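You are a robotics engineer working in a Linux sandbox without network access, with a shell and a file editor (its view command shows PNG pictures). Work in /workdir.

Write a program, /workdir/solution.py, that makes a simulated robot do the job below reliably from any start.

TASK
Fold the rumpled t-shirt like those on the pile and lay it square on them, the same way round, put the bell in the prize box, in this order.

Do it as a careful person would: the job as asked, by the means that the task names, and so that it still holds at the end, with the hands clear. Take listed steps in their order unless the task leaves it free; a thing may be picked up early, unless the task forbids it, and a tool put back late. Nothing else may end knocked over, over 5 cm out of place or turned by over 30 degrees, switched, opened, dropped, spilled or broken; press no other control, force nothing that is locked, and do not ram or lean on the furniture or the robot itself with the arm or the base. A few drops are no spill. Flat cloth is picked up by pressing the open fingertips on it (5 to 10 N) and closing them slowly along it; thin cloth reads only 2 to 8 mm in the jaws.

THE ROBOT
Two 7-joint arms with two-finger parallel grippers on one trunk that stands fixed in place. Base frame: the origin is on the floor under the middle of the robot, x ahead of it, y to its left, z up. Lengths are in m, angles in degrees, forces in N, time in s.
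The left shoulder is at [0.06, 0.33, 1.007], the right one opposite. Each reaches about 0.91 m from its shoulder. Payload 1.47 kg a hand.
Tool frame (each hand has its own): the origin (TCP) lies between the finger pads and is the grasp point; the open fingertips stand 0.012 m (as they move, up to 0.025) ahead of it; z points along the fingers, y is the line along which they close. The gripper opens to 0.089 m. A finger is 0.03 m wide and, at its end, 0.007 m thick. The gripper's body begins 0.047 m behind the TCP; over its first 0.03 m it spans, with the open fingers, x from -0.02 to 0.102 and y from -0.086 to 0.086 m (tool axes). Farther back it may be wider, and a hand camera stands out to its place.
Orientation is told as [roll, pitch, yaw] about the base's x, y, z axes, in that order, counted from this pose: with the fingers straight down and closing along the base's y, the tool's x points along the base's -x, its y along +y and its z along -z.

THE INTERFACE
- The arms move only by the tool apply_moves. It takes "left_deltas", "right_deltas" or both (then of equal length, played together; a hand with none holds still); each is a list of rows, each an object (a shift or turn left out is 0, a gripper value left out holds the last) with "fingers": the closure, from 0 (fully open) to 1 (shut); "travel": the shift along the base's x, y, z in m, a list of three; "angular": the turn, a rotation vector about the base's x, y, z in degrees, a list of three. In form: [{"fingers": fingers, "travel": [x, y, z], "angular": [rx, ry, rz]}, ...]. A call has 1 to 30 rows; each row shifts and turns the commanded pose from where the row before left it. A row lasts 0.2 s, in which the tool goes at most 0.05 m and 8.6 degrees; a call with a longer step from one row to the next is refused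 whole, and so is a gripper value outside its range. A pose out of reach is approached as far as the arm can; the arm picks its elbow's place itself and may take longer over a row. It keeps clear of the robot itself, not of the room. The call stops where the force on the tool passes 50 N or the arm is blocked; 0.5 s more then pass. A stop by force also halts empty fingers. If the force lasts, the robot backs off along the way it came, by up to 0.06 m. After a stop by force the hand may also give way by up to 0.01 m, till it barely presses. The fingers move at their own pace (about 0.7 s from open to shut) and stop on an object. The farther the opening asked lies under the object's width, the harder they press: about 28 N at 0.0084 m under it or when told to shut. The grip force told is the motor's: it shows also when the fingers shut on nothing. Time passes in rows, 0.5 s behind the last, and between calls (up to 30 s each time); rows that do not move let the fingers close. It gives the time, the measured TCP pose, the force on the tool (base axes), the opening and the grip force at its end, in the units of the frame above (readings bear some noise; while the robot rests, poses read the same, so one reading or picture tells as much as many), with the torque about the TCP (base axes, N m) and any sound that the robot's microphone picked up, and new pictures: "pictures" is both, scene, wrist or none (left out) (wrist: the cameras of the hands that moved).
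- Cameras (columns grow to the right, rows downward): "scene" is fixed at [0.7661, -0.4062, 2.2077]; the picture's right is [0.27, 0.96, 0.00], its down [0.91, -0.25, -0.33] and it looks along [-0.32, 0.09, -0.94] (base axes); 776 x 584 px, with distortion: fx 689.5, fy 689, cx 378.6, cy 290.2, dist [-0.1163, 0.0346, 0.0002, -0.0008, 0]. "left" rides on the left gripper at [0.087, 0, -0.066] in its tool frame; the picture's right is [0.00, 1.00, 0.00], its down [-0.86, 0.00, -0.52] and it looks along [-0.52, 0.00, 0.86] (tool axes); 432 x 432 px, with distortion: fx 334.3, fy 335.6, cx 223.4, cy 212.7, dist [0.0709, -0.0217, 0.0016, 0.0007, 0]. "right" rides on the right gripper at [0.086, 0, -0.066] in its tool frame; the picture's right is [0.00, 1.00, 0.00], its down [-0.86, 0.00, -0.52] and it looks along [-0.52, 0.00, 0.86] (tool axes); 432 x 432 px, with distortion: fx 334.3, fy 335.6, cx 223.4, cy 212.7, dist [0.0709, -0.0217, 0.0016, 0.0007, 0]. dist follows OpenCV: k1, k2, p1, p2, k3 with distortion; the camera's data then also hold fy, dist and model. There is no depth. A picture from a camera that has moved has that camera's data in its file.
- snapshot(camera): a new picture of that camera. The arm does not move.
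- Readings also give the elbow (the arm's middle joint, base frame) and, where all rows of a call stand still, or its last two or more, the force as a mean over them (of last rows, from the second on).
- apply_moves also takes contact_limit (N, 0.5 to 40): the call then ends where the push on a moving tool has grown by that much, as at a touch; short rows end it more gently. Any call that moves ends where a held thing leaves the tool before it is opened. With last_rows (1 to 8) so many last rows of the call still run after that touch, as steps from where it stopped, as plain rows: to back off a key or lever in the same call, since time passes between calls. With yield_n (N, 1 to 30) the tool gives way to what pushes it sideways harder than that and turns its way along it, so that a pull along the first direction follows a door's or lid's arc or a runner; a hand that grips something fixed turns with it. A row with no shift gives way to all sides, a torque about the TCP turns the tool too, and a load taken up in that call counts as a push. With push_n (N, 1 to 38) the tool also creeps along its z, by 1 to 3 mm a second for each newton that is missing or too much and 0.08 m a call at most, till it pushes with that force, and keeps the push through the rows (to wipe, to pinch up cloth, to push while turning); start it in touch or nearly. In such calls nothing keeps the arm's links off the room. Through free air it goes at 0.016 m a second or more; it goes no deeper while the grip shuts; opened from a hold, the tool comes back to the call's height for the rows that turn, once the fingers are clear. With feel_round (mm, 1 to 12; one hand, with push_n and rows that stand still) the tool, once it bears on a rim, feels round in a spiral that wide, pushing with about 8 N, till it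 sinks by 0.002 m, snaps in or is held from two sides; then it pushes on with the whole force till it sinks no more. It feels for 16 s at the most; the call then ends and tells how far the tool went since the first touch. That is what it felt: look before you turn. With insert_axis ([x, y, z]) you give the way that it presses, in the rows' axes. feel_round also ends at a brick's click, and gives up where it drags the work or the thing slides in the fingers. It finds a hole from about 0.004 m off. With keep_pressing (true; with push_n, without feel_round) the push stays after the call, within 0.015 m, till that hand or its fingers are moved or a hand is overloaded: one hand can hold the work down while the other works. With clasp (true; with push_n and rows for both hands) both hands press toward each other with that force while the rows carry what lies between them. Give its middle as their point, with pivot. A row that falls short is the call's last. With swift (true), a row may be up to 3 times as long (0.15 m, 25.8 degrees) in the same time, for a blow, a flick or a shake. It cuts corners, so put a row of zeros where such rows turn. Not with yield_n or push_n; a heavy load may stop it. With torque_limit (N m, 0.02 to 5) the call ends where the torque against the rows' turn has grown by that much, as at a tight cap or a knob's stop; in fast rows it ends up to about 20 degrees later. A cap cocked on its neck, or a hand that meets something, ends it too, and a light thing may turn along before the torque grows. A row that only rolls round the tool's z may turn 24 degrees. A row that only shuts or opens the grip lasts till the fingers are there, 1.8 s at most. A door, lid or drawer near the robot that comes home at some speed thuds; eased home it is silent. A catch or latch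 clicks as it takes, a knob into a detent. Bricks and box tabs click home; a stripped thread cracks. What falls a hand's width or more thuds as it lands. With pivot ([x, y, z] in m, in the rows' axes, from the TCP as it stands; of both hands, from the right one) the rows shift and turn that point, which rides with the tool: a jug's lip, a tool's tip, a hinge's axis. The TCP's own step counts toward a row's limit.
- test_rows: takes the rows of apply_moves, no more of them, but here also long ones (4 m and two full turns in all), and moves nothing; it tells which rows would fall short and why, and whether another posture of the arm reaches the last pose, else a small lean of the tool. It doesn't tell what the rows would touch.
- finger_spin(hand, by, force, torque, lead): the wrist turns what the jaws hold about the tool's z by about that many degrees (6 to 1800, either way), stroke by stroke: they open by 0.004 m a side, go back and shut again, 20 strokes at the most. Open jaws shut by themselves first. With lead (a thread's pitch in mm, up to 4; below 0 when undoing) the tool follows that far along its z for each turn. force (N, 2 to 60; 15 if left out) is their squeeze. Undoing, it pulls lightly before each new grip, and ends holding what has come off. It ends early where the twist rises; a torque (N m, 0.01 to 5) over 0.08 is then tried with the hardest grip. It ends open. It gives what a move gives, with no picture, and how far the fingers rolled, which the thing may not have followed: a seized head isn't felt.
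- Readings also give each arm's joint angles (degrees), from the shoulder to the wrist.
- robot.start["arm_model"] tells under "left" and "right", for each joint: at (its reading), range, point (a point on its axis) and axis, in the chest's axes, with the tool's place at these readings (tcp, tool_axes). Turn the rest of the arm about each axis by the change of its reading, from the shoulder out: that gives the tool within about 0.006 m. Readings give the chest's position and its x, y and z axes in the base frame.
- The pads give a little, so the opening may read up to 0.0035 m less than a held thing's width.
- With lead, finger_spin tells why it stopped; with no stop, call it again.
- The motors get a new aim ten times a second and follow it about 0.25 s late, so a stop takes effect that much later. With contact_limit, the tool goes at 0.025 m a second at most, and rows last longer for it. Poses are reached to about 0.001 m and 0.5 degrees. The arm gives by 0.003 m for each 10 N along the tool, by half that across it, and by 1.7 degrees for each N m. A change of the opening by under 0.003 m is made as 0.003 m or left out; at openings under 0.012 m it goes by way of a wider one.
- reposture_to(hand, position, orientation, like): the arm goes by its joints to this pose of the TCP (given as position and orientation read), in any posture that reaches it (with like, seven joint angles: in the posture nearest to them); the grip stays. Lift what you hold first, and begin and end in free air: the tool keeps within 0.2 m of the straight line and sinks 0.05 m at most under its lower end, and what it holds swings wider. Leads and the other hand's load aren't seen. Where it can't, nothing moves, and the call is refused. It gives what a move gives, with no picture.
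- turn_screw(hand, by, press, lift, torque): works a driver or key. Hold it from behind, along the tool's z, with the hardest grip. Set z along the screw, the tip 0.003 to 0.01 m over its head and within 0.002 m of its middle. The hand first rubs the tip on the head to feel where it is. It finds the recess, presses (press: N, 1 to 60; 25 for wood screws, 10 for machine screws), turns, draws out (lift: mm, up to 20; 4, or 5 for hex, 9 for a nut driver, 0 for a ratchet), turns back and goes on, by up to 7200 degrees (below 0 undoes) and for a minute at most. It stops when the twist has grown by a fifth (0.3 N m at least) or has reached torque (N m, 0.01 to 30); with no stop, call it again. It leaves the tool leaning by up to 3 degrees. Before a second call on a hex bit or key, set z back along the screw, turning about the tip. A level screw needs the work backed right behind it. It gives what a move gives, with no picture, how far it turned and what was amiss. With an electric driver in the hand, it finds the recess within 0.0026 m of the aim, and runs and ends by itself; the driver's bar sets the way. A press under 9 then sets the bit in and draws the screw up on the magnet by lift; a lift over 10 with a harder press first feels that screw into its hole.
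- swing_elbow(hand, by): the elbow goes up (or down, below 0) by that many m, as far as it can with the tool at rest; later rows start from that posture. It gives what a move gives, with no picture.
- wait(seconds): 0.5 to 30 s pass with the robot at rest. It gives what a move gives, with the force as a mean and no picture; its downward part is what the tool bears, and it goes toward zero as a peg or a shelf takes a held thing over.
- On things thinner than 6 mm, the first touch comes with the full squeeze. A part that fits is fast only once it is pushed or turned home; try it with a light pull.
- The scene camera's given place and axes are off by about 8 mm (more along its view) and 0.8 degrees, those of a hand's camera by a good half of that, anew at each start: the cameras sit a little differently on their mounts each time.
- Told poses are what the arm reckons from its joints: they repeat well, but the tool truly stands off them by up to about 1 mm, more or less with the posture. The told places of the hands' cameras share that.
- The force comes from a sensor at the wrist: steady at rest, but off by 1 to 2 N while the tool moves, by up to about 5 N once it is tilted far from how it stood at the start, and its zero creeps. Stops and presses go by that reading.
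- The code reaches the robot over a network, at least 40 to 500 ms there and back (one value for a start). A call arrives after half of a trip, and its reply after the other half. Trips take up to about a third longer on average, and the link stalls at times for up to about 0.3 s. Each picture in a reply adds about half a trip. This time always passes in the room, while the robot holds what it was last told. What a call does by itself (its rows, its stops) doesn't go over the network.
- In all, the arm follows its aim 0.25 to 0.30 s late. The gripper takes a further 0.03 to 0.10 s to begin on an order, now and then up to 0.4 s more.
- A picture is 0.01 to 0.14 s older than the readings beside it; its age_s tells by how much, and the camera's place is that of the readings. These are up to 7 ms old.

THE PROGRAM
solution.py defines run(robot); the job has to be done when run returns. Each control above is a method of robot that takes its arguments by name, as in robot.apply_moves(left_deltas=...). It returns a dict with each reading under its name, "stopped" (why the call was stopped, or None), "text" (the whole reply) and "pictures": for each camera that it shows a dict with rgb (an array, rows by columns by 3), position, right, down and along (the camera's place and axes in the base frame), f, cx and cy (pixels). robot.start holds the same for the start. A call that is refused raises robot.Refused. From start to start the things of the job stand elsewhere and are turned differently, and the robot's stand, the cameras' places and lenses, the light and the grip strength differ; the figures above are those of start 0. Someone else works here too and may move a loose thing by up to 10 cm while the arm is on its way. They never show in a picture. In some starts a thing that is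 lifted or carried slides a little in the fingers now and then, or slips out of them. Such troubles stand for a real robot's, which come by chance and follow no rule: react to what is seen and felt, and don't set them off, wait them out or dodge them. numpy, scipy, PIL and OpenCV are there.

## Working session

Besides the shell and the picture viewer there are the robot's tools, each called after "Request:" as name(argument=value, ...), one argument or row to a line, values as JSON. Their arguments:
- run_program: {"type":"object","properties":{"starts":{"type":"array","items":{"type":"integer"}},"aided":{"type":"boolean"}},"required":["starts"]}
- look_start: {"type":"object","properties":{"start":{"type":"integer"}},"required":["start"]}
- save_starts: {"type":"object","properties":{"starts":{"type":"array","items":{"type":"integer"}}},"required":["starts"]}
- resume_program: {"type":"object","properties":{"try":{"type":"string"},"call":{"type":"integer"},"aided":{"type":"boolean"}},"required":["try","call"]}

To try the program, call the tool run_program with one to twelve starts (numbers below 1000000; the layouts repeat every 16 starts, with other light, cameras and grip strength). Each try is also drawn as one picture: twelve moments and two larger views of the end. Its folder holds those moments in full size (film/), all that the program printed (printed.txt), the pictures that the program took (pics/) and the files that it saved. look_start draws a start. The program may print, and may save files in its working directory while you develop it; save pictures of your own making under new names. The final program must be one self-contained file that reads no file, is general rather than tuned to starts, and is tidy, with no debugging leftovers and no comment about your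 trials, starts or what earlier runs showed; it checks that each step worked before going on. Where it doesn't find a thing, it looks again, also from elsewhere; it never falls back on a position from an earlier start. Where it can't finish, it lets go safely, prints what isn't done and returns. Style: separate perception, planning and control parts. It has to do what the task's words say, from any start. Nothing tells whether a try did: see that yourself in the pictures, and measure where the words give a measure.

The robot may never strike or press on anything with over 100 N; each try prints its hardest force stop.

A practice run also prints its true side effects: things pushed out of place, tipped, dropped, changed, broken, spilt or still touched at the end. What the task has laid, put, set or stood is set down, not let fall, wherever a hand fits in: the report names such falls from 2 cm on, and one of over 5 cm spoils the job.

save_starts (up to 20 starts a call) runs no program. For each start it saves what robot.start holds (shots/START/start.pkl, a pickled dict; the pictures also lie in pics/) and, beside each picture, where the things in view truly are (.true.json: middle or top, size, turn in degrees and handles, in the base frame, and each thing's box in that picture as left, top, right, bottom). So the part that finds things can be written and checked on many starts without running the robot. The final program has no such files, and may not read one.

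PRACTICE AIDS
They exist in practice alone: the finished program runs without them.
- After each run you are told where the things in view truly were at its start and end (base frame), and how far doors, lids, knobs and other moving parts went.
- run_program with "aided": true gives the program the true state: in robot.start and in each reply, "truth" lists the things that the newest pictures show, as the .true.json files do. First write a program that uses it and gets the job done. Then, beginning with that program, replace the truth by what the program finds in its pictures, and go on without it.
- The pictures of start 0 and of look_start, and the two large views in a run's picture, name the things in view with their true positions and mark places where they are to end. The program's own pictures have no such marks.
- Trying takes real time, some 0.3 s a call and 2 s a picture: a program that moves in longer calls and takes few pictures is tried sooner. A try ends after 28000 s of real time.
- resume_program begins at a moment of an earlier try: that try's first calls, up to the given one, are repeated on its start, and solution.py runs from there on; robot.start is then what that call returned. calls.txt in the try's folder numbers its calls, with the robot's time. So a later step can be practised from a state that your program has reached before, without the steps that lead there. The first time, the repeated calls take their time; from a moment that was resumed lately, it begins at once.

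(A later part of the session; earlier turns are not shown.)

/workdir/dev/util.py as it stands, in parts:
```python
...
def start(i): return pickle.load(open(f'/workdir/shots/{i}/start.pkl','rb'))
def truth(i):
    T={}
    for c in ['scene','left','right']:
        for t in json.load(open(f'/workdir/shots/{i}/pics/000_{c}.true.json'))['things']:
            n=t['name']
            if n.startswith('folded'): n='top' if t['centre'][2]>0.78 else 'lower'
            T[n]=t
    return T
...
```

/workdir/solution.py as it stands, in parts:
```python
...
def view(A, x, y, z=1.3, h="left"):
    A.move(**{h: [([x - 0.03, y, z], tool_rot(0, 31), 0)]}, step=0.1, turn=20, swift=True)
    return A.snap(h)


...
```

View /tmp/m.png

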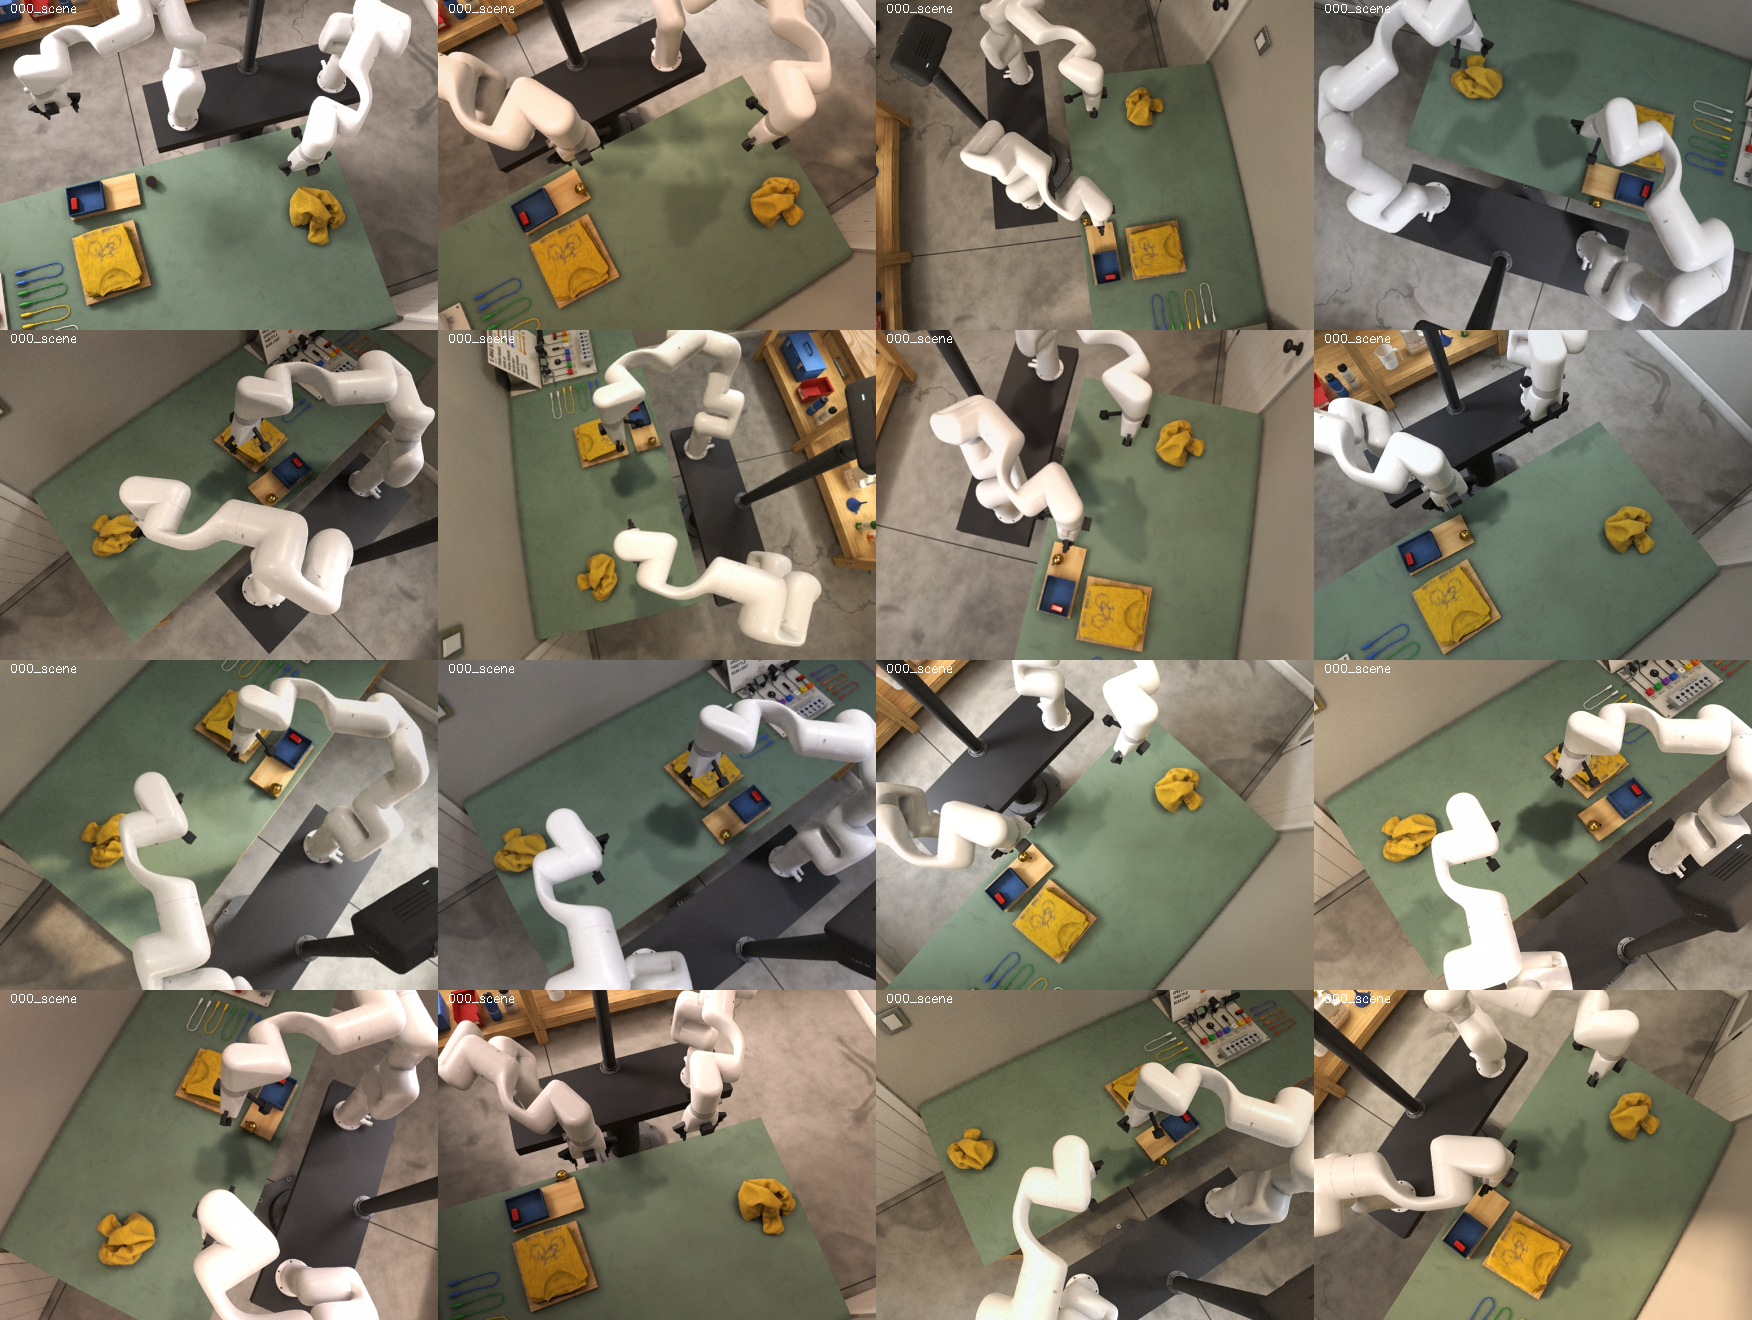

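```bash
mkdir -p /workdir/dev/src; cd /workdir/dev/src
cat > 1_base.py <<'E'
"""Fold a rumpled t-shirt, lay it on the pile, then put the bell in the prize box.

The shirt is spread out by hanging it from its corners and laying it down again.
Each fold is made by pinching the cloth on the fold line, lifting it, and laying
it down so that the flap trails underneath. The last fold is laid straight on the
pile. That takes both hands, so where the pile stands too far to one side, its
board is slid within reach first and slid back afterwards.

A hand's pose is an array [x, y, z, facing, lean, roll]: the place of the shut
fingertips, the bearing of the hand's camera, the tilt of the fingers toward that
bearing, and their tilt to the left of it.
"""
import itertools
from dataclasses import dataclass

import cv2
import numpy as np
from scipy import ndimage, optimize
from scipy.spatial.transform import Rotation

# ----------------------------------------------------------------------------
# Robot, things and geometry
# ----------------------------------------------------------------------------

HANDS = ("left", "right")
SIDE = {"left": 1, "right": -1}
SHOULDER = {hand: np.array([0.06, 0.33 * SIDE[hand], 1.007]) for hand in HANDS}
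FULL_OPENING = 0.0887
TIP_AHEAD = 0.024                    # shut fingertips ahead of the TCP
WRIST_BEHIND, WRIST_ASIDE = 0.271, 0.076   # wrist joint, from the fingertips
WRIST_RANGE = (0.18, 0.625)          # its usable distances from the shoulder
FACING_RANGE = 140.0                 # of the camera, from straight outward
CAMERA_IN_HAND = np.array([0.087, 0.0, -0.066 - TIP_AHEAD])
CAMERA_LEAN = 31.0                   # lean at which the camera looks straight down

TABLE_Z = 0.74
BOARD_Z = TABLE_Z + 0.017
PILE_Z = BOARD_Z + 0.041
RIM_Z = BOARD_Z + 0.035
BELL_RADIUS = 0.022

# Half of the flat shirt's outline: (up from the hem, out from the middle).
SHIRT_HALF = np.array([(0.0, 0.17), (0.295, 0.17), (0.28, 0.205), (0.365, 0.25), (0.44, 0.145),
                       (0.466, 0.072), (0.478, 0.06), (0.462, 0.035), (0.457, 0.0)])
BODY_HALF_WIDTH = 0.17
STRIP_WIDTH = 0.192                  # of the shirt with both sides folded under


class Trouble(Exception):
    """A step did not work out."""


def wrap(angle):
    return (angle + 180.0) % 360.0 - 180.0


def length(v):
    return np.linalg.norm(v, axis=-1)


def unit(v):
    return v / np.maximum(length(v), 1e-9)[..., None]


def bearing(v):
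    return np.degrees(np.arctan2(v[..., 1], v[..., 0]))


def heading(angle):
    return np.stack([np.cos(np.radians(angle)), np.sin(np.radians(angle))], -1)


def vector(*parts):
    """Scalars or arrays, broadcast together, as the components of a vector."""
    return np.stack(np.broadcast_arrays(*parts), -1).astype(float)


def at_height(xy, z):
    return vector(xy[..., 0], xy[..., 1], z)


def make_pose(tip, facing, lean=0.0, roll=0.0):
    return vector(tip[..., 0], tip[..., 1], tip[..., 2], facing, lean, roll)


def outward(hand, point):
    """The bearing of a point from the hand's shoulder."""
    return bearing(point[..., :2] - SHOULDER[hand][:2])


def tool_axes(pose):
    """The tool's axes as the columns of a matrix."""
    angles = (pose[..., [3, 5, 4]] * [1, 1, -1]).reshape(-1, 3)
    turned = Rotation.from_euler("ZXY", angles, degrees=True).as_matrix()
    return (turned * [1, -1, -1]).reshape(pose.shape[:-1] + (3, 3))


def tip_setback(opening):
    """How far the fingertips draw back as their linkage opens."""
    return TIP_AHEAD + 0.03 - np.sqrt(0.055 ** 2 - (opening / 2 - 0.0089) ** 2)


@dataclass
class Frame:
    """Level axes, or many of them: u points along the bearing, v to its left."""
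    origin: np.ndarray
    angle: np.ndarray

    def to_world(self, uv):
        uv = np.asarray(uv, float)
        return (self.origin + uv[..., :1] * heading(self.angle)
                + uv[..., 1:] * heading(self.angle + 90.0))

    def to_local(self, xy):
        return (xy - self.origin) @ np.array([heading(self.angle), heading(self.angle + 90.0)]).T

    def __getitem__(self, index):
        return Frame(self.origin[index], self.angle[index])

E
cat > 2_see.py <<'E'

# ----------------------------------------------------------------------------
# Perception
# ----------------------------------------------------------------------------

CELL = 0.002
GRID_ORIGIN = np.array([0.1, -1.1])
GRID_SHAPE = (550, 1100)             # rows run along +x, columns along +y
TABLE_TINT = np.array([0.82, 1.0, 0.86])


def cell_places(mask):
    return np.argwhere(mask) * CELL + GRID_ORIGIN


def sample(grid, xy):
    """The values of a grid at places on the table."""
    index = np.moveaxis((xy - GRID_ORIGIN) / CELL, -1, 0)
    return ndimage.map_coordinates(grid, index, output=float, order=1, mode="nearest")


def depth_inside(mask):
    return cv2.distanceTransform(mask.astype(np.uint8), cv2.DIST_L2, 5) * CELL


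def signed_depth(mask):
    return depth_inside(mask) - depth_inside(~mask)


def grown(mask, by):
    return depth_inside(~mask) <= by


def opened(mask, radius):
    return grown(depth_inside(mask) > radius, radius)


def blobs(mask, least_area):
    """The connected parts of a mask, holes filled, largest first."""
    labels, _ = ndimage.label(mask)
    areas = np.bincount(labels.ravel())[1:] * CELL ** 2
    return [ndimage.binary_fill_holes(labels == i + 1)
            for i in np.argsort(-areas) if areas[i] >= least_area]


def bounding_box(points):
    """The frame at the middle of the smallest rectangle round the points, and its size."""
    middle, size, angle = cv2.minAreaRect((points * 1000).astype(np.float32))
    return Frame(np.array(middle) / 1000, angle), np.array(size) / 1000


def pixel_of(picture, points):
    """Where points, given from the camera's place, show in its picture."""
    seen = points @ np.array([picture["right"], picture["down"], picture["along"]]).T
    depth = np.maximum(seen[..., 2], 1e-3)
    x, y = seen[..., 0] / depth, seen[..., 1] / depth
    k1, k2, p1, p2, k3 = picture.get("dist", np.zeros(5))
    r2 = np.minimum(x * x + y * y, 1.5)
    gain = 1 + r2 * (k1 + r2 * (k2 + r2 * k3))
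    column = (x * gain + 2 * p1 * x * y + p2 * (r2 + 2 * x * x)) * picture["f"]
    row = (y * gain + p1 * (r2 + 2 * y * y) + 2 * p2 * x * y) * picture.get("fy", picture["f"])
    pixels = vector(column + picture["cx"], row + picture["cy"])
    pixels[r2 >= 1.5] = -10
    return pixels.astype(np.float32)


def clear_of_fingers(shape):
    """The part of a hand camera's picture that its open fingers leave free."""
    clear = np.ones(shape, np.uint8)
    finger = np.array([(0.0, 0.71), (0.05, 0.62), (0.22, 0.62), (0.28, 0.85), (0.23, 1.0), (0.0, 1.0)])
    for outline in (finger, finger * [-1, 1] + [1, 0]):
        cv2.fillPoly(clear, [(outline * shape[::-1]).astype(np.int32)], 0)
    return clear


class TopView:
    """A picture redrawn on a level plane, its colours balanced on the green table."""

    def __init__(self, picture, z, from_hand=True, error=(0.0, 0.0)):
        self.picture, self.z, self.from_hand, self.error = picture, z, from_hand, error
        self.eye = picture["position"] - np.array(error) @ [picture["right"], picture["down"]]
        places = np.moveaxis(np.indices(GRID_SHAPE), 0, -1) * CELL + GRID_ORIGIN
        pixels = pixel_of(picture, at_height(places, z) - self.eye)
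        rgb = cv2.GaussianBlur(np.asarray(picture["rgb"], np.float32), (0, 0), 0.7) + 2.0
        clear = clear_of_fingers(rgb.shape[:2]) if from_hand else np.ones(rgb.shape[:2], np.uint8)
        self.seen = cv2.remap(clear, pixels, None, cv2.INTER_NEAREST) > 0
        rgb = cv2.remap(rgb, pixels, None, cv2.INTER_LINEAR, borderMode=cv2.BORDER_REPLICATE)
        r, g, b = np.moveaxis(rgb, -1, 0)
        greenish = self.seen & (g * g > 1.15 * r * b) & (r < 1.1 * g) & (b > 0.55 * g) & (g > 25)
        table = np.median(rgb[greenish], axis=0) if greenish.any() else 128 * TABLE_TINT
        self.rgb = (rgb * TABLE_TINT / table).astype(np.float32)

    def at(self, z):
        return TopView(self.picture, z, self.from_hand, self.error)

    def table(self):
        r, g, b = np.moveaxis(cv2.GaussianBlur(self.rgb, (0, 0), 1.0), -1, 0)
        return self.seen & (g * g > 1.18 * r * b) & (r < 0.97 * g) & (r > 0.62 * g) & (b < 1.08 * g)

    def yellow(self):
        r, g, b = np.moveaxis(self.rgb, -1, 0)
        return self.seen & (b < 0.5 * g) & (r > 1.05 * g) & (r < 1.9 * g) & (r > 0.25)

    def blue(self):
        r, g, b = np.moveaxis(self.rgb, -1, 0)
        return self.seen & (b > 1.2 * g) & (b > 1.6 * r)

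    def garments(self):
        return blobs(opened(self.yellow(), 0.004), 0.012)

E
cat > 4_ctrl.py <<'E'

# ----------------------------------------------------------------------------
# Control
# ----------------------------------------------------------------------------

# The longest shift and turn of a row.
SWIFT, BRISK, STEADY, GENTLE, CREEP = (0.1, 20.0), (0.045, 8.0), (0.032, 7.0), (0.022, 5.0), (0.008, 3.0)
NATURAL_JOINTS = [-60, -20, 0, 110, 0, 90, 0]
STILL = {"travel": [0.0, 0.0, 0.0]}


def closure(opening):
    return float(np.clip(1 - opening / FULL_OPENING, 0, 1))


def poses_between(hand, start, end, count, round_shoulder):
    """Evenly spaced poses, on a straight line or on an arc that keeps off the shoulder."""
    poses = np.linspace(start, end, count + 1)
    if round_shoulder:
        ends = np.array([start[:2], end[:2]]) - SHOULDER[hand][:2]
        radii, angles = np.linspace(*length(ends), count + 1), np.linspace(*bearing(ends), count + 1)
        poses[:, :2] = SHOULDER[hand][:2] + radii[:, None] * heading(angles)
    return poses


def steps_along(poses):
    """The shifts of the TCP and the turns that lead from each pose to the next."""
    axes = tool_axes(poses)
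    turns = Rotation.from_matrix(axes[1:] @ axes[:-1].transpose(0, 2, 1))
    return np.diff(poses[:, :3] - TIP_AHEAD * axes[:, :, 2], axis=0), turns.as_rotvec(degrees=True)


def rows_through(tracks, pace, round_shoulder=False):
    """Rows that take the hands through their poses in step with each other."""
    rows = {hand: [] for hand in tracks}
    for leg in range(len(next(iter(tracks.values()))) - 1):
        for count in itertools.count(1):
            steps = {hand: steps_along(poses_between(hand, *track[leg:leg + 2], count, round_shoulder))
                     for hand, track in tracks.items()}
            swing = max(abs(track[leg + 1][3] - track[leg][3]) for track in tracks.values())
            if swing < 90 * count and all(length(shifts).max() <= pace[0] and length(turns).max() <= pace[1]
                                          for shifts, turns in steps.values()):
                break
        for hand, (shifts, turns) in steps.items():
            rows[hand] += [{"travel": s.tolist(), "angular": t.tolist()} for s, t in zip(shifts, turns)]
    return rows


class Arms:
    """Moves the hands by poses, and raises Trouble where a move does not arrive."""

    def __init__(self, robot):
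        self.robot = robot
        self.readings = robot.start

    def pose(self, hand):
        turned = Rotation.from_euler("xyz", self.readings[hand + "_orientation"], degrees=True)
        axes = turned.as_matrix() * [-1, 1, -1]
        tip = self.readings[hand + "_position"] + TIP_AHEAD * axes[:, 2]
        facing, roll, lean = Rotation.from_matrix(axes * [1, -1, -1]).as_euler("ZXY", degrees=True)
        wound = outward(hand, tip) + SIDE[hand] * self.readings[hand + "_joint angles"][6]
        return make_pose(tip, wound + wrap(facing - wound), -lean, roll)

    def opening(self, hand):
        return self.readings[hand + "_width"]

    def call(self, name, **arguments):
        try:
            self.readings = getattr(self.robot, name)(**arguments)
        except self.robot.Refused as refusal:
            raise Trouble(f"a move was refused ({refusal})") from refusal
        return self.readings["stopped"]

    def play(self, rows, **options):
        """Play any number of rows; returns why they were stopped, or None."""
        for first in range(0, len(next(iter(rows.values()))), 30):
            deltas = {hand + "_deltas": part[first:first + 30] for hand, part in rows.items()}
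            stopped = self.call("apply_moves", **deltas, **options)
            if stopped:
                return stopped
        return None

    def rows(self, tracks, pace):
        return rows_through({hand: [self.pose(hand), *track] for hand, track in tracks.items()},
                            pace, round_shoulder=pace is SWIFT)

    def move(self, tracks, pace, opening=None, rest=0):
        rows = {hand: part + [STILL] * rest for hand, part in self.rows(tracks, pace).items()}
        if opening is not None:
            for part in rows.values():
                part[0]["fingers"] = closure(opening)
        stopped = self.play(rows, **({"swift": True} if pace is SWIFT else {}))
        if stopped:
            raise Trouble(f"a move was stopped ({stopped})")
        for hand, track in tracks.items():
            if length(self.pose(hand)[:3] - track[-1][:3]) > 0.015:
                raise Trouble(f"the {hand} hand fell short of its aim")

    def feel(self, targets, force):
        """Move slowly until the push has grown by the force; returns whether it has."""
        rows = self.rows({hand: [pose] for hand, pose in targets.items()}, (0.005, 3.0))
        return bool(self.play(rows, contact_limit=force))

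    def set_opening(self, hands, opening):
        self.play({hand: [{"fingers": closure(opening)}] for hand in hands})

    def travel(self, targets, opening=None):
        """Go to poses through free air, above all that stands on the table."""
        self.move({hand: [raised(self.pose(hand)), raised(pose)] for hand, pose in targets.items()},
                  SWIFT, opening)

    def park(self, hands=HANDS):
        self.travel({hand: park_pose(hand) for hand in hands})
        for hand in hands:
            if abs(self.readings[hand + "_joint angles"][2]) > 15:
                self.straighten_elbow(hand)

    def straighten_elbow(self, hand):
        try:
            self.call("reposture_to", hand=hand, position=self.readings[hand + "_position"],
                      orientation=self.readings[hand + "_orientation"], like=NATURAL_JOINTS)
        except Trouble as trouble:
            print(f"The {hand} arm keeps its posture: {trouble}.")

    def picture(self, camera):
        return self.robot.snapshot(camera=camera)["pictures"][camera]

E
cat > 3_plan.py <<'E'

# ----------------------------------------------------------------------------
# Planning
# ----------------------------------------------------------------------------

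TRAVEL_Z = TABLE_Z + 0.17


def raised(pose):
    return np.r_[pose[:2], max(pose[2], TRAVEL_Z), pose[3:]]


def park_pose(hand):
    facing = 65.0 * SIDE[hand]
    return make_pose(SHOULDER[hand] + at_height(0.4 * heading(facing), 0.07), facing)


def nearer_hand(place):
    return "left" if place[1] > 0 else "right"


def look_pose(hand, place, height, turn=0.0):
    """The pose from which the hand's camera looks straight down with the place in view."""
    facing = outward(hand, place)
    radius = np.clip(length(place - SHOULDER[hand][:2]) - 0.12 * height, 0.42, 0.56)
    eye = at_height(SHOULDER[hand][:2] + radius * heading(facing), TABLE_Z + height)
    pose = make_pose(eye, facing + turn, CAMERA_LEAN)
    pose[:3] -= tool_axes(pose) @ CAMERA_IN_HAND
    return pose

E
cat > 9_dev.py <<'E'


# ---- development only: logging wrapper
import time as _time, traceback as _tb, pickle as _pk, builtins as _bi


def print(*a):
    with open("log.txt", "a") as f:
        f.write(" ".join(str(x) for x in a) + "\n")


class _Logged:
    def __init__(self, robot):
        self._r, self.start, self.Refused, self.n = robot, robot.start, robot.Refused, 0
        self.truth = {}

    def __getattr__(self, name):
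        def f(**kw):
            t = _time.time(); self.n += 1
            try:
                r = getattr(self._r, name)(**kw)
            except self.Refused as e:
                print(f"  [{self.n}] {name} REFUSED {e}"); raise
            who = ">".join(fr.name for fr in _tb.extract_stack()[-7:-1] if fr.name not in ("call", "play", "f", "run", "_run", "<module>"))
            if "left_position" in r and name != "snapshot":
                A = Arms(self); A.readings = r
                hs = [h for h in HANDS if h + "_deltas" in kw or kw.get("hand") == h] or HANDS
                print(f"  [{self.n}] {who} t={r['time_s']:.0f} rt={_time.time()-t:.0f}", *[f"| {h[0]} {np.round(A.pose(h)[:3],3).tolist()} {np.round(A.pose(h)[3:]).astype(int).tolist()} w={r[h+'_width']*1000:.1f} F={np.round(r[h+'_force'],1).tolist()} q={np.round(r[h+'_joint angles']).astype(int).tolist()}".replace(", ", ",") for h in hs], r.get("stopped") or "")
            else:
                print(f"  [{self.n}] {name} {kw.get('camera','')}")
            for l in r["text"].split("\n"):
                if l and not l.startswith(("time_s", "left_", "right_", "chest", "stopped", "left joints", "right joints", "pictures", "taken", "every row")):
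                    print("      >>", l[:260])
            for t in r.get("truth") or []:
                self.truth[t["name"]] = t
                if t["name"] == "yellow t-shirt":
                    print("      TRUTH", {k: v for k, v in t.items() if k not in ("name", "box", "centre")})
            return r
        return f


_run = run


def run(robot):
    t = _time.time()
    try:
        _run(_Logged(robot))
    except Exception:
        print(_tb.format_exc()); _bi.print(_tb.format_exc()[-600:])
    print("END real", round(_time.time() - t))
E
cat > /tmp/x1.py <<'E'

def run(robot):
    A = Arms(robot)
    A.park()
    v = TopView(A.picture("scene"), PILE_Z, False)
    G = [cell_places(m) for m in v.garments()]
    for g in G:
        f, s = bounding_box(g); print(f, s, len(g) * CELL ** 2 / s.prod())
    G = sorted(G[:2], key=lambda g: g[:, 1].mean())
    P = {"right": G[0].mean(0), "left": G[1].mean(0)}
    for turn in (-45, 45):
        A.travel({h: look_pose(h, P[h], 0.6, turn) for h in HANDS})
        for h in HANDS: A.picture(h)
    A.park(["left"])
    box = cell_places(blobs(v.blue(), 0.004)[0]).mean(0)
    A.travel({"right": look_pose("right", box + [0, 0.1], 0.45)})
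    A.picture("right")
    b = np.array(robot.truth["bell"]["centre"][:2])
    A.travel({"right": make_pose(at_height(b + 0.03 * heading(outward("right", b)), 0.92), outward("right", b))})
    A.picture("right")
    _pk.dump(robot.truth, open("truth.pkl", "wb"))
E
cat > ../mk.sh <<'E'
#!/bin/bash
# mk.sh [extra files]: development build with the logging wrapper;  mk.sh final: the plain program
cd /workdir/dev/src
if [ "$1" = final ]; then cat [1-5]_*.py > ../../solution.py; else cat [1-5]_*.py "$@" 9_dev.py > ../../solution.py; fi
python3 -m py_compile ../../solution.py; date
E
../mk.sh /tmp/x1.py; python3 -c "import scipy,numpy,cv2,sys;print(scipy.__version__,numpy.__version__,cv2.__version__,sys.version)"; tail -5 /workdir/runs/011_start3/printed.txt; cat /workdir/runs/011_start3/pics/105_left.json
```

```text
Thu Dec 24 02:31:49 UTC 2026
1.16.1 2.3.5 4.12.0 3.13.15 (main, Aug  5 2026, 12:25:43) [GCC 15.3.0]
{"position": [0.5289, 0.0003, 1.1997], "right": [0.0001, -1.0, 0.0001], "down": [-1.0, -0.0001, 0.0028], "along": [-0.0028, -0.0001, -1.0], "f": 334.3, "cx": 223.4, "cy": 212.7, "fy": 335.6, "dist": [0.0709, -0.0217, 0.0016, 0.0007, 0], "model": "radial", "age_s": 0.043}
```

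Request:
run_program(
  starts=[16,17,18,19,20,23,24,27,28,29,30,31],
  aided=true,
)

```text
start 16: the program ran to its end; ended at 26 s after 14 calls; force stops 0; side effects: none; picture: runs/013_start16/film.png
truly, at the start (base frame, m): yellow t-shirt middle [0.58, 0.052, 0.775], its own corners (two of the hem, then the upper outer ends) [[0.515, 0.042, 0.741], [0.576, 0.076, 0.741], [0.682, 0.017, 0.741], [0.594, 0.009, 0.741]], the middle of its top edge [0.59, 0.027, 0.816], 17% lying open; bell middle [0.301, -0.515, 0.754], turned 15.0 degrees; club box top [0.304, -0.769, 0.761], turned -92.0 degrees; prize box middle [0.304, -0.769, 0.774], turned -92.0 degrees; red reflector middle [0.312, -0.815, 0.772], turned -6.0 degrees; prize board middle [0.305, -0.706, 0.748], turned -92.0 degrees
truly, at the end (base frame, m): yellow t-shirt middle [0.58, 0.052, 0.775], its own corners (two of the hem, then the upper outer ends) [[0.515, 0.042, 0.741], [0.576, 0.076, 0.741], [0.682, 0.017, 0.741], [0.594, 0.009, 0.741]], the middle of its top edge [0.59, 0.027, 0.816], 17% lying open; bell middle [0.301, -0.515, 0.754], turned 15.0 degrees; club box top [0.304, -0.769, 0.761], turned -92.0 degrees; prize board middle [0.305, -0.706, 0.748], turned -92.0 degrees; prize box middle [0.304, -0.769, 0.774], turned -92.0 degrees; red reflector middle [0.312, -0.815, 0.772], turned -6.0 degrees; folded yellow t-shirt middle [0.548, -0.731, 0.788], turned -86.0 degrees; folded yellow t-shirt middle [0.559, -0.724, 0.767], turned -89.0 degrees; t-shirt board middle [0.554, -0.728, 0.748], turned -88.0 degrees

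start 17: the program ran to its end; ended at 27 s after 15 calls; force stops 0; side effects: none; picture: runs/013_start17/film.png
truly, at the start (base frame, m): yellow t-shirt middle [0.767, 0.396, 0.775], its own corners (two of the hem, then the upper outer ends) [[0.72, 0.351, 0.741], [0.75, 0.414, 0.741], [0.87, 0.428, 0.741], [0.804, 0.37, 0.741]], the middle of its top edge [0.79, 0.382, 0.816], 17% lying open; bell middle [0.39, -0.211, 0.773], turned 10.0 degrees; club box top [0.374, -0.394, 0.761], turned -88.0 degrees; prize board middle [0.371, -0.331, 0.748], turned -88.0 degrees; folded yellow t-shirt middle [0.595, -0.353, 0.788], turned -89.0 degrees; folded yellow t-shirt middle [0.603, -0.348, 0.767], turned -91.0 degrees; prize box middle [0.374, -0.394, 0.774], turned -88.0 degrees; t-shirt board middle [0.6, -0.35, 0.748], turned -90.0 degrees; red reflector middle [0.386, -0.439, 0.772], turned -2.0 degrees
truly, at the end (base frame, m): yellow t-shirt middle [0.767, 0.396, 0.775], its own corners (two of the hem, then the upper outer ends) [[0.72, 0.351, 0.741], [0.75, 0.414, 0.741], [0.87, 0.428, 0.741], [0.804, 0.37, 0.741]], the middle of its top edge [0.79, 0.382, 0.816], 17% lying open; bell middle [0.39, -0.211, 0.773], turned 10.0 degrees; club box top [0.374, -0.394, 0.761], turned -88.0 degrees; prize board middle [0.371, -0.331, 0.748], turned -88.0 degrees; prize box middle [0.374, -0.394, 0.774], turned -88.0 degrees; folded yellow t-shirt middle [0.595, -0.353, 0.788], turned -89.0 degrees; folded yellow t-shirt middle [0.603, -0.348, 0.767], turned -91.0 degrees; red reflector middle [0.386, -0.439, 0.772], turned -2.0 degrees; t-shirt board middle [0.6, -0.35, 0.748], turned -90.0 degrees

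start 18: the program ran to its end; ended at 25 s after 14 calls; force stops 0; side effects: none; picture: runs/013_start18/film.png
truly, at the start (base frame, m): yellow t-shirt middle [0.654, 0.045, 0.775], its own corners (two of the hem, then the upper outer ends) [[0.594, 0.019, 0.741], [0.644, 0.068, 0.741], [0.762, 0.039, 0.741], [0.68, 0.008, 0.741]], the middle of its top edge [0.671, 0.024, 0.816], 17% lying open; bell middle [0.298, -0.479, 0.759], turned 146.0 degrees; club box top [0.368, -0.7, 0.761], turned -87.0 degrees; prize box middle [0.368, -0.7, 0.774], turned -87.0 degrees; red reflector middle [0.38, -0.744, 0.772], turned -1.0 degrees; prize board middle [0.365, -0.637, 0.748], turned -87.0 degrees
truly, at the end (base frame, m): yellow t-shirt middle [0.654, 0.045, 0.775], its own corners (two of the hem, then the upper outer ends) [[0.594, 0.019, 0.741], [0.644, 0.068, 0.741], [0.762, 0.039, 0.741], [0.68, 0.008, 0.741]], the middle of its top edge [0.671, 0.024, 0.816], 17% lying open; bell middle [0.298, -0.479, 0.759], turned 146.0 degrees; prize board middle [0.365, -0.637, 0.748], turned -87.0 degrees; prize box middle [0.368, -0.7, 0.774], turned -87.0 degrees; red reflector middle [0.38, -0.744, 0.772], turned -1.0 degrees; folded yellow t-shirt middle [0.601, -0.659, 0.788], turned -88.0 degrees; folded yellow t-shirt middle [0.61, -0.654, 0.767], turned -91.0 degrees; t-shirt board middle [0.607, -0.656, 0.748], turned -89.0 degrees

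start 19: the program ran to its end; ended at 24 s after 15 calls; force stops 0; side effects: none; picture: runs/013_start19/film.png
truly, at the start (base frame, m): yellow t-shirt middle [0.567, 0.306, 0.775], its own corners (two of the hem, then the upper outer ends) [[0.521, 0.259, 0.741], [0.549, 0.323, 0.741], [0.669, 0.341, 0.741], [0.604, 0.281, 0.741]], the middle of its top edge [0.59, 0.292, 0.816], 17% lying open; bell middle [0.231, -0.294, 0.756], turned 121.0 degrees; club box top [0.323, -0.421, 0.761], turned -89.0 degrees; prize board middle [0.322, -0.358, 0.748], turned -89.0 degrees; folded yellow t-shirt middle [0.542, -0.405, 0.788], turned -86.0 degrees; folded yellow t-shirt middle [0.554, -0.398, 0.767], turned -89.0 degrees; prize box middle [0.323, -0.421, 0.774], turned -89.0 degrees; t-shirt board middle [0.548, -0.402, 0.748], turned -87.0 degrees; red reflector middle [0.334, -0.466, 0.772], turned -3.0 degrees
truly, at the end (base frame, m): yellow t-shirt middle [0.567, 0.306, 0.775], its own corners (two of the hem, then the upper outer ends) [[0.521, 0.259, 0.741], [0.549, 0.323, 0.741], [0.669, 0.341, 0.741], [0.604, 0.281, 0.741]], the middle of its top edge [0.59, 0.292, 0.816], 17% lying open; bell middle [0.231, -0.294, 0.756], turned 121.0 degrees; club box top [0.323, -0.421, 0.761], turned -89.0 degrees; prize board middle [0.322, -0.358, 0.748], turned -89.0 degrees; prize box middle [0.323, -0.421, 0.774], turned -89.0 degrees; red reflector middle [0.334, -0.466, 0.772], turned -3.0 degrees; folded yellow t-shirt middle [0.542, -0.405, 0.788], turned -86.0 degrees; folded yellow t-shirt middle [0.554, -0.398, 0.767], turned -89.0 degrees; t-shirt board middle [0.548, -0.402, 0.748], turned -87.0 degrees

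start 20: the program ran to its end; ended at 21 s after 15 calls; force stops 0; side effects: none; picture: runs/013_start20/film.png
truly, at the start (base frame, m): yellow t-shirt middle [0.6, 0.616, 0.775], its own corners (two of the hem, then the upper outer ends) [[0.546, 0.579, 0.741], [0.586, 0.636, 0.741], [0.707, 0.629, 0.741], [0.632, 0.583, 0.741]], the middle of its top edge [0.62, 0.598, 0.816], 17% lying open; bell middle [0.282, 0.034, 0.773], turned -123.0 degrees; club box top [0.316, -0.122, 0.761], turned -93.0 degrees; prize board middle [0.319, -0.059, 0.748], turned -93.0 degrees; prize box middle [0.316, -0.122, 0.774], turned -93.0 degrees; folded yellow t-shirt middle [0.548, -0.114, 0.788], turned -83.0 degrees; red reflector middle [0.323, -0.167, 0.772], turned -7.0 degrees; folded yellow t-shirt middle [0.56, -0.104, 0.767], turned -85.0 degrees; t-shirt board middle [0.554, -0.111, 0.748], turned -84.0 degrees
truly, at the end (base frame, m): yellow t-shirt middle [0.6, 0.616, 0.775], its own corners (two of the hem, then the upper outer ends) [[0.546, 0.579, 0.741], [0.586, 0.636, 0.741], [0.707, 0.629, 0.741], [0.632, 0.583, 0.741]], the middle of its top edge [0.62, 0.598, 0.816], 17% lying open; bell middle [0.282, 0.034, 0.773], turned -123.0 degrees; club box top [0.316, -0.122, 0.761], turned -93.0 degrees; prize board middle [0.319, -0.059, 0.748], turned -93.0 degrees; prize box middle [0.316, -0.122, 0.774], turned -93.0 degrees; red reflector middle [0.323, -0.167, 0.772], turned -7.0 degrees; folded yellow t-shirt middle [0.548, -0.114, 0.788], turned -83.0 degrees; folded yellow t-shirt middle [0.56, -0.104, 0.767], turned -85.0 degrees; t-shirt board middle [0.554, -0.111, 0.748], turned -84.0 degrees

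start 23: the program ran to its end; ended at 23 s after 15 calls; force stops 0; side effects: none; picture: runs/013_start23/film.png
truly, at the start (base frame, m): yellow t-shirt middle [0.786, 0.292, 0.775], its own corners (two of the hem, then the upper outer ends) [[0.731, 0.256, 0.741], [0.772, 0.313, 0.741], [0.893, 0.304, 0.741], [0.817, 0.259, 0.741]], the middle of its top edge [0.806, 0.274, 0.816], 17% lying open; bell middle [0.457, -0.254, 0.773], turned 55.0 degrees; club box top [0.414, -0.434, 0.761], turned -94.0 degrees; prize board middle [0.419, -0.371, 0.748], turned -94.0 degrees; prize box middle [0.414, -0.434, 0.774], turned -94.0 degrees
truly, at the end (base frame, m): yellow t-shirt middle [0.786, 0.292, 0.775], its own corners (two of the hem, then the upper outer ends) [[0.731, 0.256, 0.741], [0.772, 0.313, 0.741], [0.893, 0.304, 0.741], [0.817, 0.259, 0.741]], the middle of its top edge [0.806, 0.274, 0.816], 17% lying open; bell middle [0.457, -0.254, 0.773], turned 55.0 degrees; club box top [0.414, -0.434, 0.761], turned -94.0 degrees; prize board middle [0.419, -0.371, 0.748], turned -94.0 degrees; prize box middle [0.414, -0.434, 0.774], turned -94.0 degrees; folded yellow t-shirt middle [0.65, -0.422, 0.788], turned -89.0 degrees; red reflector middle [0.42, -0.48, 0.772], turned -8.0 degrees; folded yellow t-shirt middle [0.659, -0.418, 0.767], turned -92.0 degrees; t-shirt board middle [0.656, -0.419, 0.748], turned -91.0 degrees

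start 24: the program ran to its end; ended at 19 s after 14 calls; force stops 0; side effects: none; picture: runs/013_start24/film.png
truly, at the start (base frame, m): yellow t-shirt middle [0.674, 0.107, 0.775], its own corners (two of the hem, then the upper outer ends) [[0.623, 0.067, 0.741], [0.659, 0.127, 0.741], [0.78, 0.129, 0.741], [0.709, 0.078, 0.741]], the middle of its top edge [0.696, 0.091, 0.816], 17% lying open; bell middle [0.317, -0.41, 0.773], turned -111.0 degrees; club box top [0.364, -0.583, 0.761], turned -88.0 degrees; prize board middle [0.362, -0.52, 0.748], turned -88.0 degrees; prize box middle [0.364, -0.583, 0.774], turned -88.0 degrees; red reflector middle [0.375, -0.627, 0.772], turned -2.0 degrees; folded yellow t-shirt middle [0.595, -0.553, 0.788], turned -89.0 degrees; folded yellow t-shirt middle [0.603, -0.548, 0.767], turned -91.0 degrees
truly, at the end (base frame, m): yellow t-shirt middle [0.674, 0.107, 0.775], its own corners (two of the hem, then the upper outer ends) [[0.623, 0.067, 0.741], [0.659, 0.127, 0.741], [0.78, 0.129, 0.741], [0.709, 0.078, 0.741]], the middle of its top edge [0.696, 0.091, 0.816], 17% lying open; bell middle [0.317, -0.41, 0.773], turned -111.0 degrees; club box top [0.364, -0.583, 0.761], turned -88.0 degrees; prize board middle [0.362, -0.52, 0.748], turned -88.0 degrees; prize box middle [0.364, -0.583, 0.774], turned -88.0 degrees; red reflector middle [0.375, -0.627, 0.772], turned -2.0 degrees; folded yellow t-shirt middle [0.595, -0.553, 0.788], turned -89.0 degrees; folded yellow t-shirt middle [0.603, -0.548, 0.767], turned -91.0 degrees; t-shirt board middle [0.6, -0.55, 0.748], turned -90.0 degrees

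start 27: the program ran to its end; ended at 19 s after 15 calls; force stops 0; side effects: none; picture: runs/013_start27/film.png
truly, at the start (base frame, m): yellow t-shirt middle [0.694, 0.368, 0.775], its own corners (two of the hem, then the upper outer ends) [[0.644, 0.326, 0.741], [0.678, 0.387, 0.741], [0.799, 0.392, 0.741], [0.729, 0.339, 0.741]], the middle of its top edge [0.716, 0.352, 0.816], 18% lying open; bell middle [0.312, -0.196, 0.773], turned -118.0 degrees; club box top [0.315, -0.374, 0.761], turned -92.0 degrees; prize board middle [0.317, -0.311, 0.748], turned -92.0 degrees; prize box middle [0.315, -0.374, 0.774], turned -92.0 degrees; folded yellow t-shirt middle [0.542, -0.368, 0.788], turned -85.0 degrees; folded yellow t-shirt middle [0.554, -0.36, 0.767], turned -88.0 degrees
truly, at the end (base frame, m): yellow t-shirt middle [0.694, 0.368, 0.775], its own corners (two of the hem, then the upper outer ends) [[0.644, 0.326, 0.741], [0.678, 0.387, 0.741], [0.799, 0.392, 0.741], [0.729, 0.339, 0.741]], the middle of its top edge [0.716, 0.352, 0.816], 18% lying open; bell middle [0.312, -0.196, 0.773], turned -118.0 degrees; club box top [0.315, -0.374, 0.761], turned -92.0 degrees; prize board middle [0.317, -0.311, 0.748], turned -92.0 degrees; prize box middle [0.315, -0.374, 0.774], turned -92.0 degrees; red reflector middle [0.324, -0.419, 0.772], turned -6.0 degrees; folded yellow t-shirt middle [0.542, -0.368, 0.788], turned -85.0 degrees; folded yellow t-shirt middle [0.554, -0.36, 0.767], turned -88.0 degrees; t-shirt board middle [0.547, -0.365, 0.748], turned -86.0 degrees

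start 28: the program ran to its end; ended at 20 s after 15 calls; force stops 0; side effects: none; picture: runs/013_start28/film.png
truly, at the start (base frame, m): yellow t-shirt middle [0.642, 0.441, 0.775], its own corners (two of the hem, then the upper outer ends) [[0.577, 0.432, 0.741], [0.638, 0.466, 0.741], [0.744, 0.406, 0.741], [0.656, 0.398, 0.741]], the middle of its top edge [0.652, 0.416, 0.816], 17% lying open; bell middle [0.404, -0.119, 0.773], turned -33.0 degrees; club box top [0.361, -0.301, 0.761], turned -95.0 degrees; prize board middle [0.366, -0.238, 0.748], turned -95.0 degrees; prize box middle [0.361, -0.301, 0.774], turned -95.0 degrees; folded yellow t-shirt middle [0.596, -0.251, 0.788], turned -89.0 degrees; folded yellow t-shirt middle [0.604, -0.247, 0.767], turned -92.0 degrees; red reflector middle [0.367, -0.347, 0.772], turned -9.0 degrees; t-shirt board middle [0.601, -0.248, 0.748], turned -90.0 degrees
truly, at the end (base frame, m): yellow t-shirt middle [0.642, 0.441, 0.775], its own corners (two of the hem, then the upper outer ends) [[0.577, 0.432, 0.741], [0.638, 0.466, 0.741], [0.744, 0.406, 0.741], [0.656, 0.398, 0.741]], the middle of its top edge [0.652, 0.416, 0.816], 17% lying open; bell middle [0.404, -0.119, 0.773], turned -33.0 degrees; club box top [0.361, -0.301, 0.761], turned -95.0 degrees; prize board middle [0.366, -0.238, 0.748], turned -95.0 degrees; folded yellow t-shirt middle [0.596, -0.251, 0.788], turned -89.0 degrees; prize box middle [0.361, -0.301, 0.774], turned -95.0 degrees; folded yellow t-shirt middle [0.604, -0.247, 0.767], turned -92.0 degrees; t-shirt board middle [0.601, -0.248, 0.748], turned -90.0 degrees; red reflector middle [0.367, -0.347, 0.772], turned -9.0 degrees

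start 29: the program ran to its end; ended at 21 s after 15 calls; force stops 0; side effects: none; picture: runs/013_start29/film.png
truly, at the start (base frame, m): yellow t-shirt middle [0.661, 0.381, 0.775], its own corners (two of the hem, then the upper outer ends) [[0.599, 0.362, 0.741], [0.654, 0.405, 0.741], [0.767, 0.362, 0.741], [0.682, 0.341, 0.741]], the middle of its top edge [0.675, 0.357, 0.816], 17% lying open; bell middle [0.332, -0.312, 0.764], turned -58.0 degrees; club box top [0.425, -0.456, 0.761], turned -87.0 degrees; prize board middle [0.421, -0.394, 0.748], turned -87.0 degrees; prize box middle [0.425, -0.456, 0.774], turned -87.0 degrees; folded yellow t-shirt middle [0.641, -0.412, 0.788], turned -85.0 degrees; red reflector middle [0.437, -0.501, 0.772], turned -1.0 degrees; folded yellow t-shirt middle [0.653, -0.404, 0.767], turned -88.0 degrees
truly, at the end (base frame, m): yellow t-shirt middle [0.661, 0.381, 0.775], its own corners (two of the hem, then the upper outer ends) [[0.599, 0.362, 0.741], [0.654, 0.405, 0.741], [0.767, 0.362, 0.741], [0.682, 0.341, 0.741]], the middle of its top edge [0.675, 0.357, 0.816], 17% lying open; bell middle [0.332, -0.312, 0.764], turned -58.0 degrees; club box top [0.425, -0.456, 0.761], turned -87.0 degrees; prize board middle [0.421, -0.394, 0.748], turned -87.0 degrees; prize box middle [0.425, -0.456, 0.774], turned -87.0 degrees; red reflector middle [0.437, -0.501, 0.772], turned -1.0 degrees; folded yellow t-shirt middle [0.641, -0.412, 0.788], turned -85.0 degrees; folded yellow t-shirt middle [0.653, -0.404, 0.767], turned -88.0 degrees; t-shirt board middle [0.646, -0.409, 0.748], turned -86.0 degrees

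start 30: the program ran to its end; ended at 23 s after 15 calls; force stops 0; side effects: none; picture: runs/013_start30/film.png
truly, at the start (base frame, m): yellow t-shirt middle [0.774, 0.467, 0.775], its own corners (two of the hem, then the upper outer ends) [[0.709, 0.467, 0.741], [0.775, 0.492, 0.741], [0.87, 0.418, 0.741], [0.783, 0.423, 0.741]], the middle of its top edge [0.781, 0.441, 0.816], 17% lying open; bell middle [0.328, -0.229, 0.759], turned -107.0 degrees; club box top [0.43, -0.376, 0.761], turned -85.0 degrees; prize board middle [0.425, -0.314, 0.748], turned -85.0 degrees; prize box middle [0.43, -0.376, 0.774], turned -85.0 degrees; red reflector middle [0.444, -0.42, 0.772], turned 1.0 degrees
truly, at the end (base frame, m): yellow t-shirt middle [0.774, 0.467, 0.775], its own corners (two of the hem, then the upper outer ends) [[0.709, 0.467, 0.741], [0.775, 0.492, 0.741], [0.87, 0.418, 0.741], [0.783, 0.423, 0.741]], the middle of its top edge [0.781, 0.441, 0.816], 17% lying open; bell middle [0.328, -0.229, 0.759], turned -107.0 degrees; club box top [0.43, -0.376, 0.761], turned -85.0 degrees; prize board middle [0.425, -0.314, 0.748], turned -85.0 degrees; prize box middle [0.43, -0.376, 0.774], turned -85.0 degrees; red reflector middle [0.444, -0.42, 0.772], turned 1.0 degrees; folded yellow t-shirt middle [0.646, -0.326, 0.788], turned -85.0 degrees; folded yellow t-shirt middle [0.658, -0.318, 0.767], turned -88.0 degrees; t-shirt board middle [0.651, -0.323, 0.748], turned -87.0 degrees

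start 31: the program ran to its end; ended at 24 s after 15 calls; force stops 0; side effects: none; picture: runs/013_start31/film.png
truly, at the start (base frame, m): yellow t-shirt middle [0.676, 0.444, 0.775], its own corners (two of the hem, then the upper outer ends) [[0.618, 0.414, 0.741], [0.665, 0.466, 0.741], [0.784, 0.446, 0.741], [0.704, 0.409, 0.741]], the middle of its top edge [0.694, 0.424, 0.816], 17% lying open; bell middle [0.389, -0.053, 0.754], turned 176.0 degrees; club box top [0.366, -0.305, 0.761], turned -94.0 degrees; prize board middle [0.37, -0.242, 0.748], turned -94.0 degrees; prize box middle [0.366, -0.305, 0.774], turned -94.0 degrees; folded yellow t-shirt middle [0.598, -0.248, 0.788], turned -88.0 degrees; red reflector middle [0.373, -0.35, 0.772], turned -8.0 degrees; folded yellow t-shirt middle [0.607, -0.243, 0.767], turned -91.0 degrees; t-shirt board middle [0.604, -0.246, 0.748], turned -89.0 degrees
truly, at the end (base frame, m): yellow t-shirt middle [0.676, 0.444, 0.775], its own corners (two of the hem, then the upper outer ends) [[0.618, 0.414, 0.741], [0.665, 0.466, 0.741], [0.784, 0.446, 0.741], [0.704, 0.409, 0.741]], the middle of its top edge [0.694, 0.424, 0.816], 17% lying open; bell middle [0.389, -0.053, 0.754], turned 175.0 degrees; club box top [0.366, -0.305, 0.761], turned -94.0 degrees; prize board middle [0.37, -0.242, 0.748], turned -94.0 degrees; folded yellow t-shirt middle [0.598, -0.248, 0.788], turned -88.0 degrees; prize box middle [0.366, -0.305, 0.774], turned -94.0 degrees; folded yellow t-shirt middle [0.607, -0.243, 0.767], turned -91.0 degrees; t-shirt board middle [0.604, -0.246, 0.748], turned -89.0 degrees; red reflector middle [0.373, -0.35, 0.772], turned -8.0 degrees
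```

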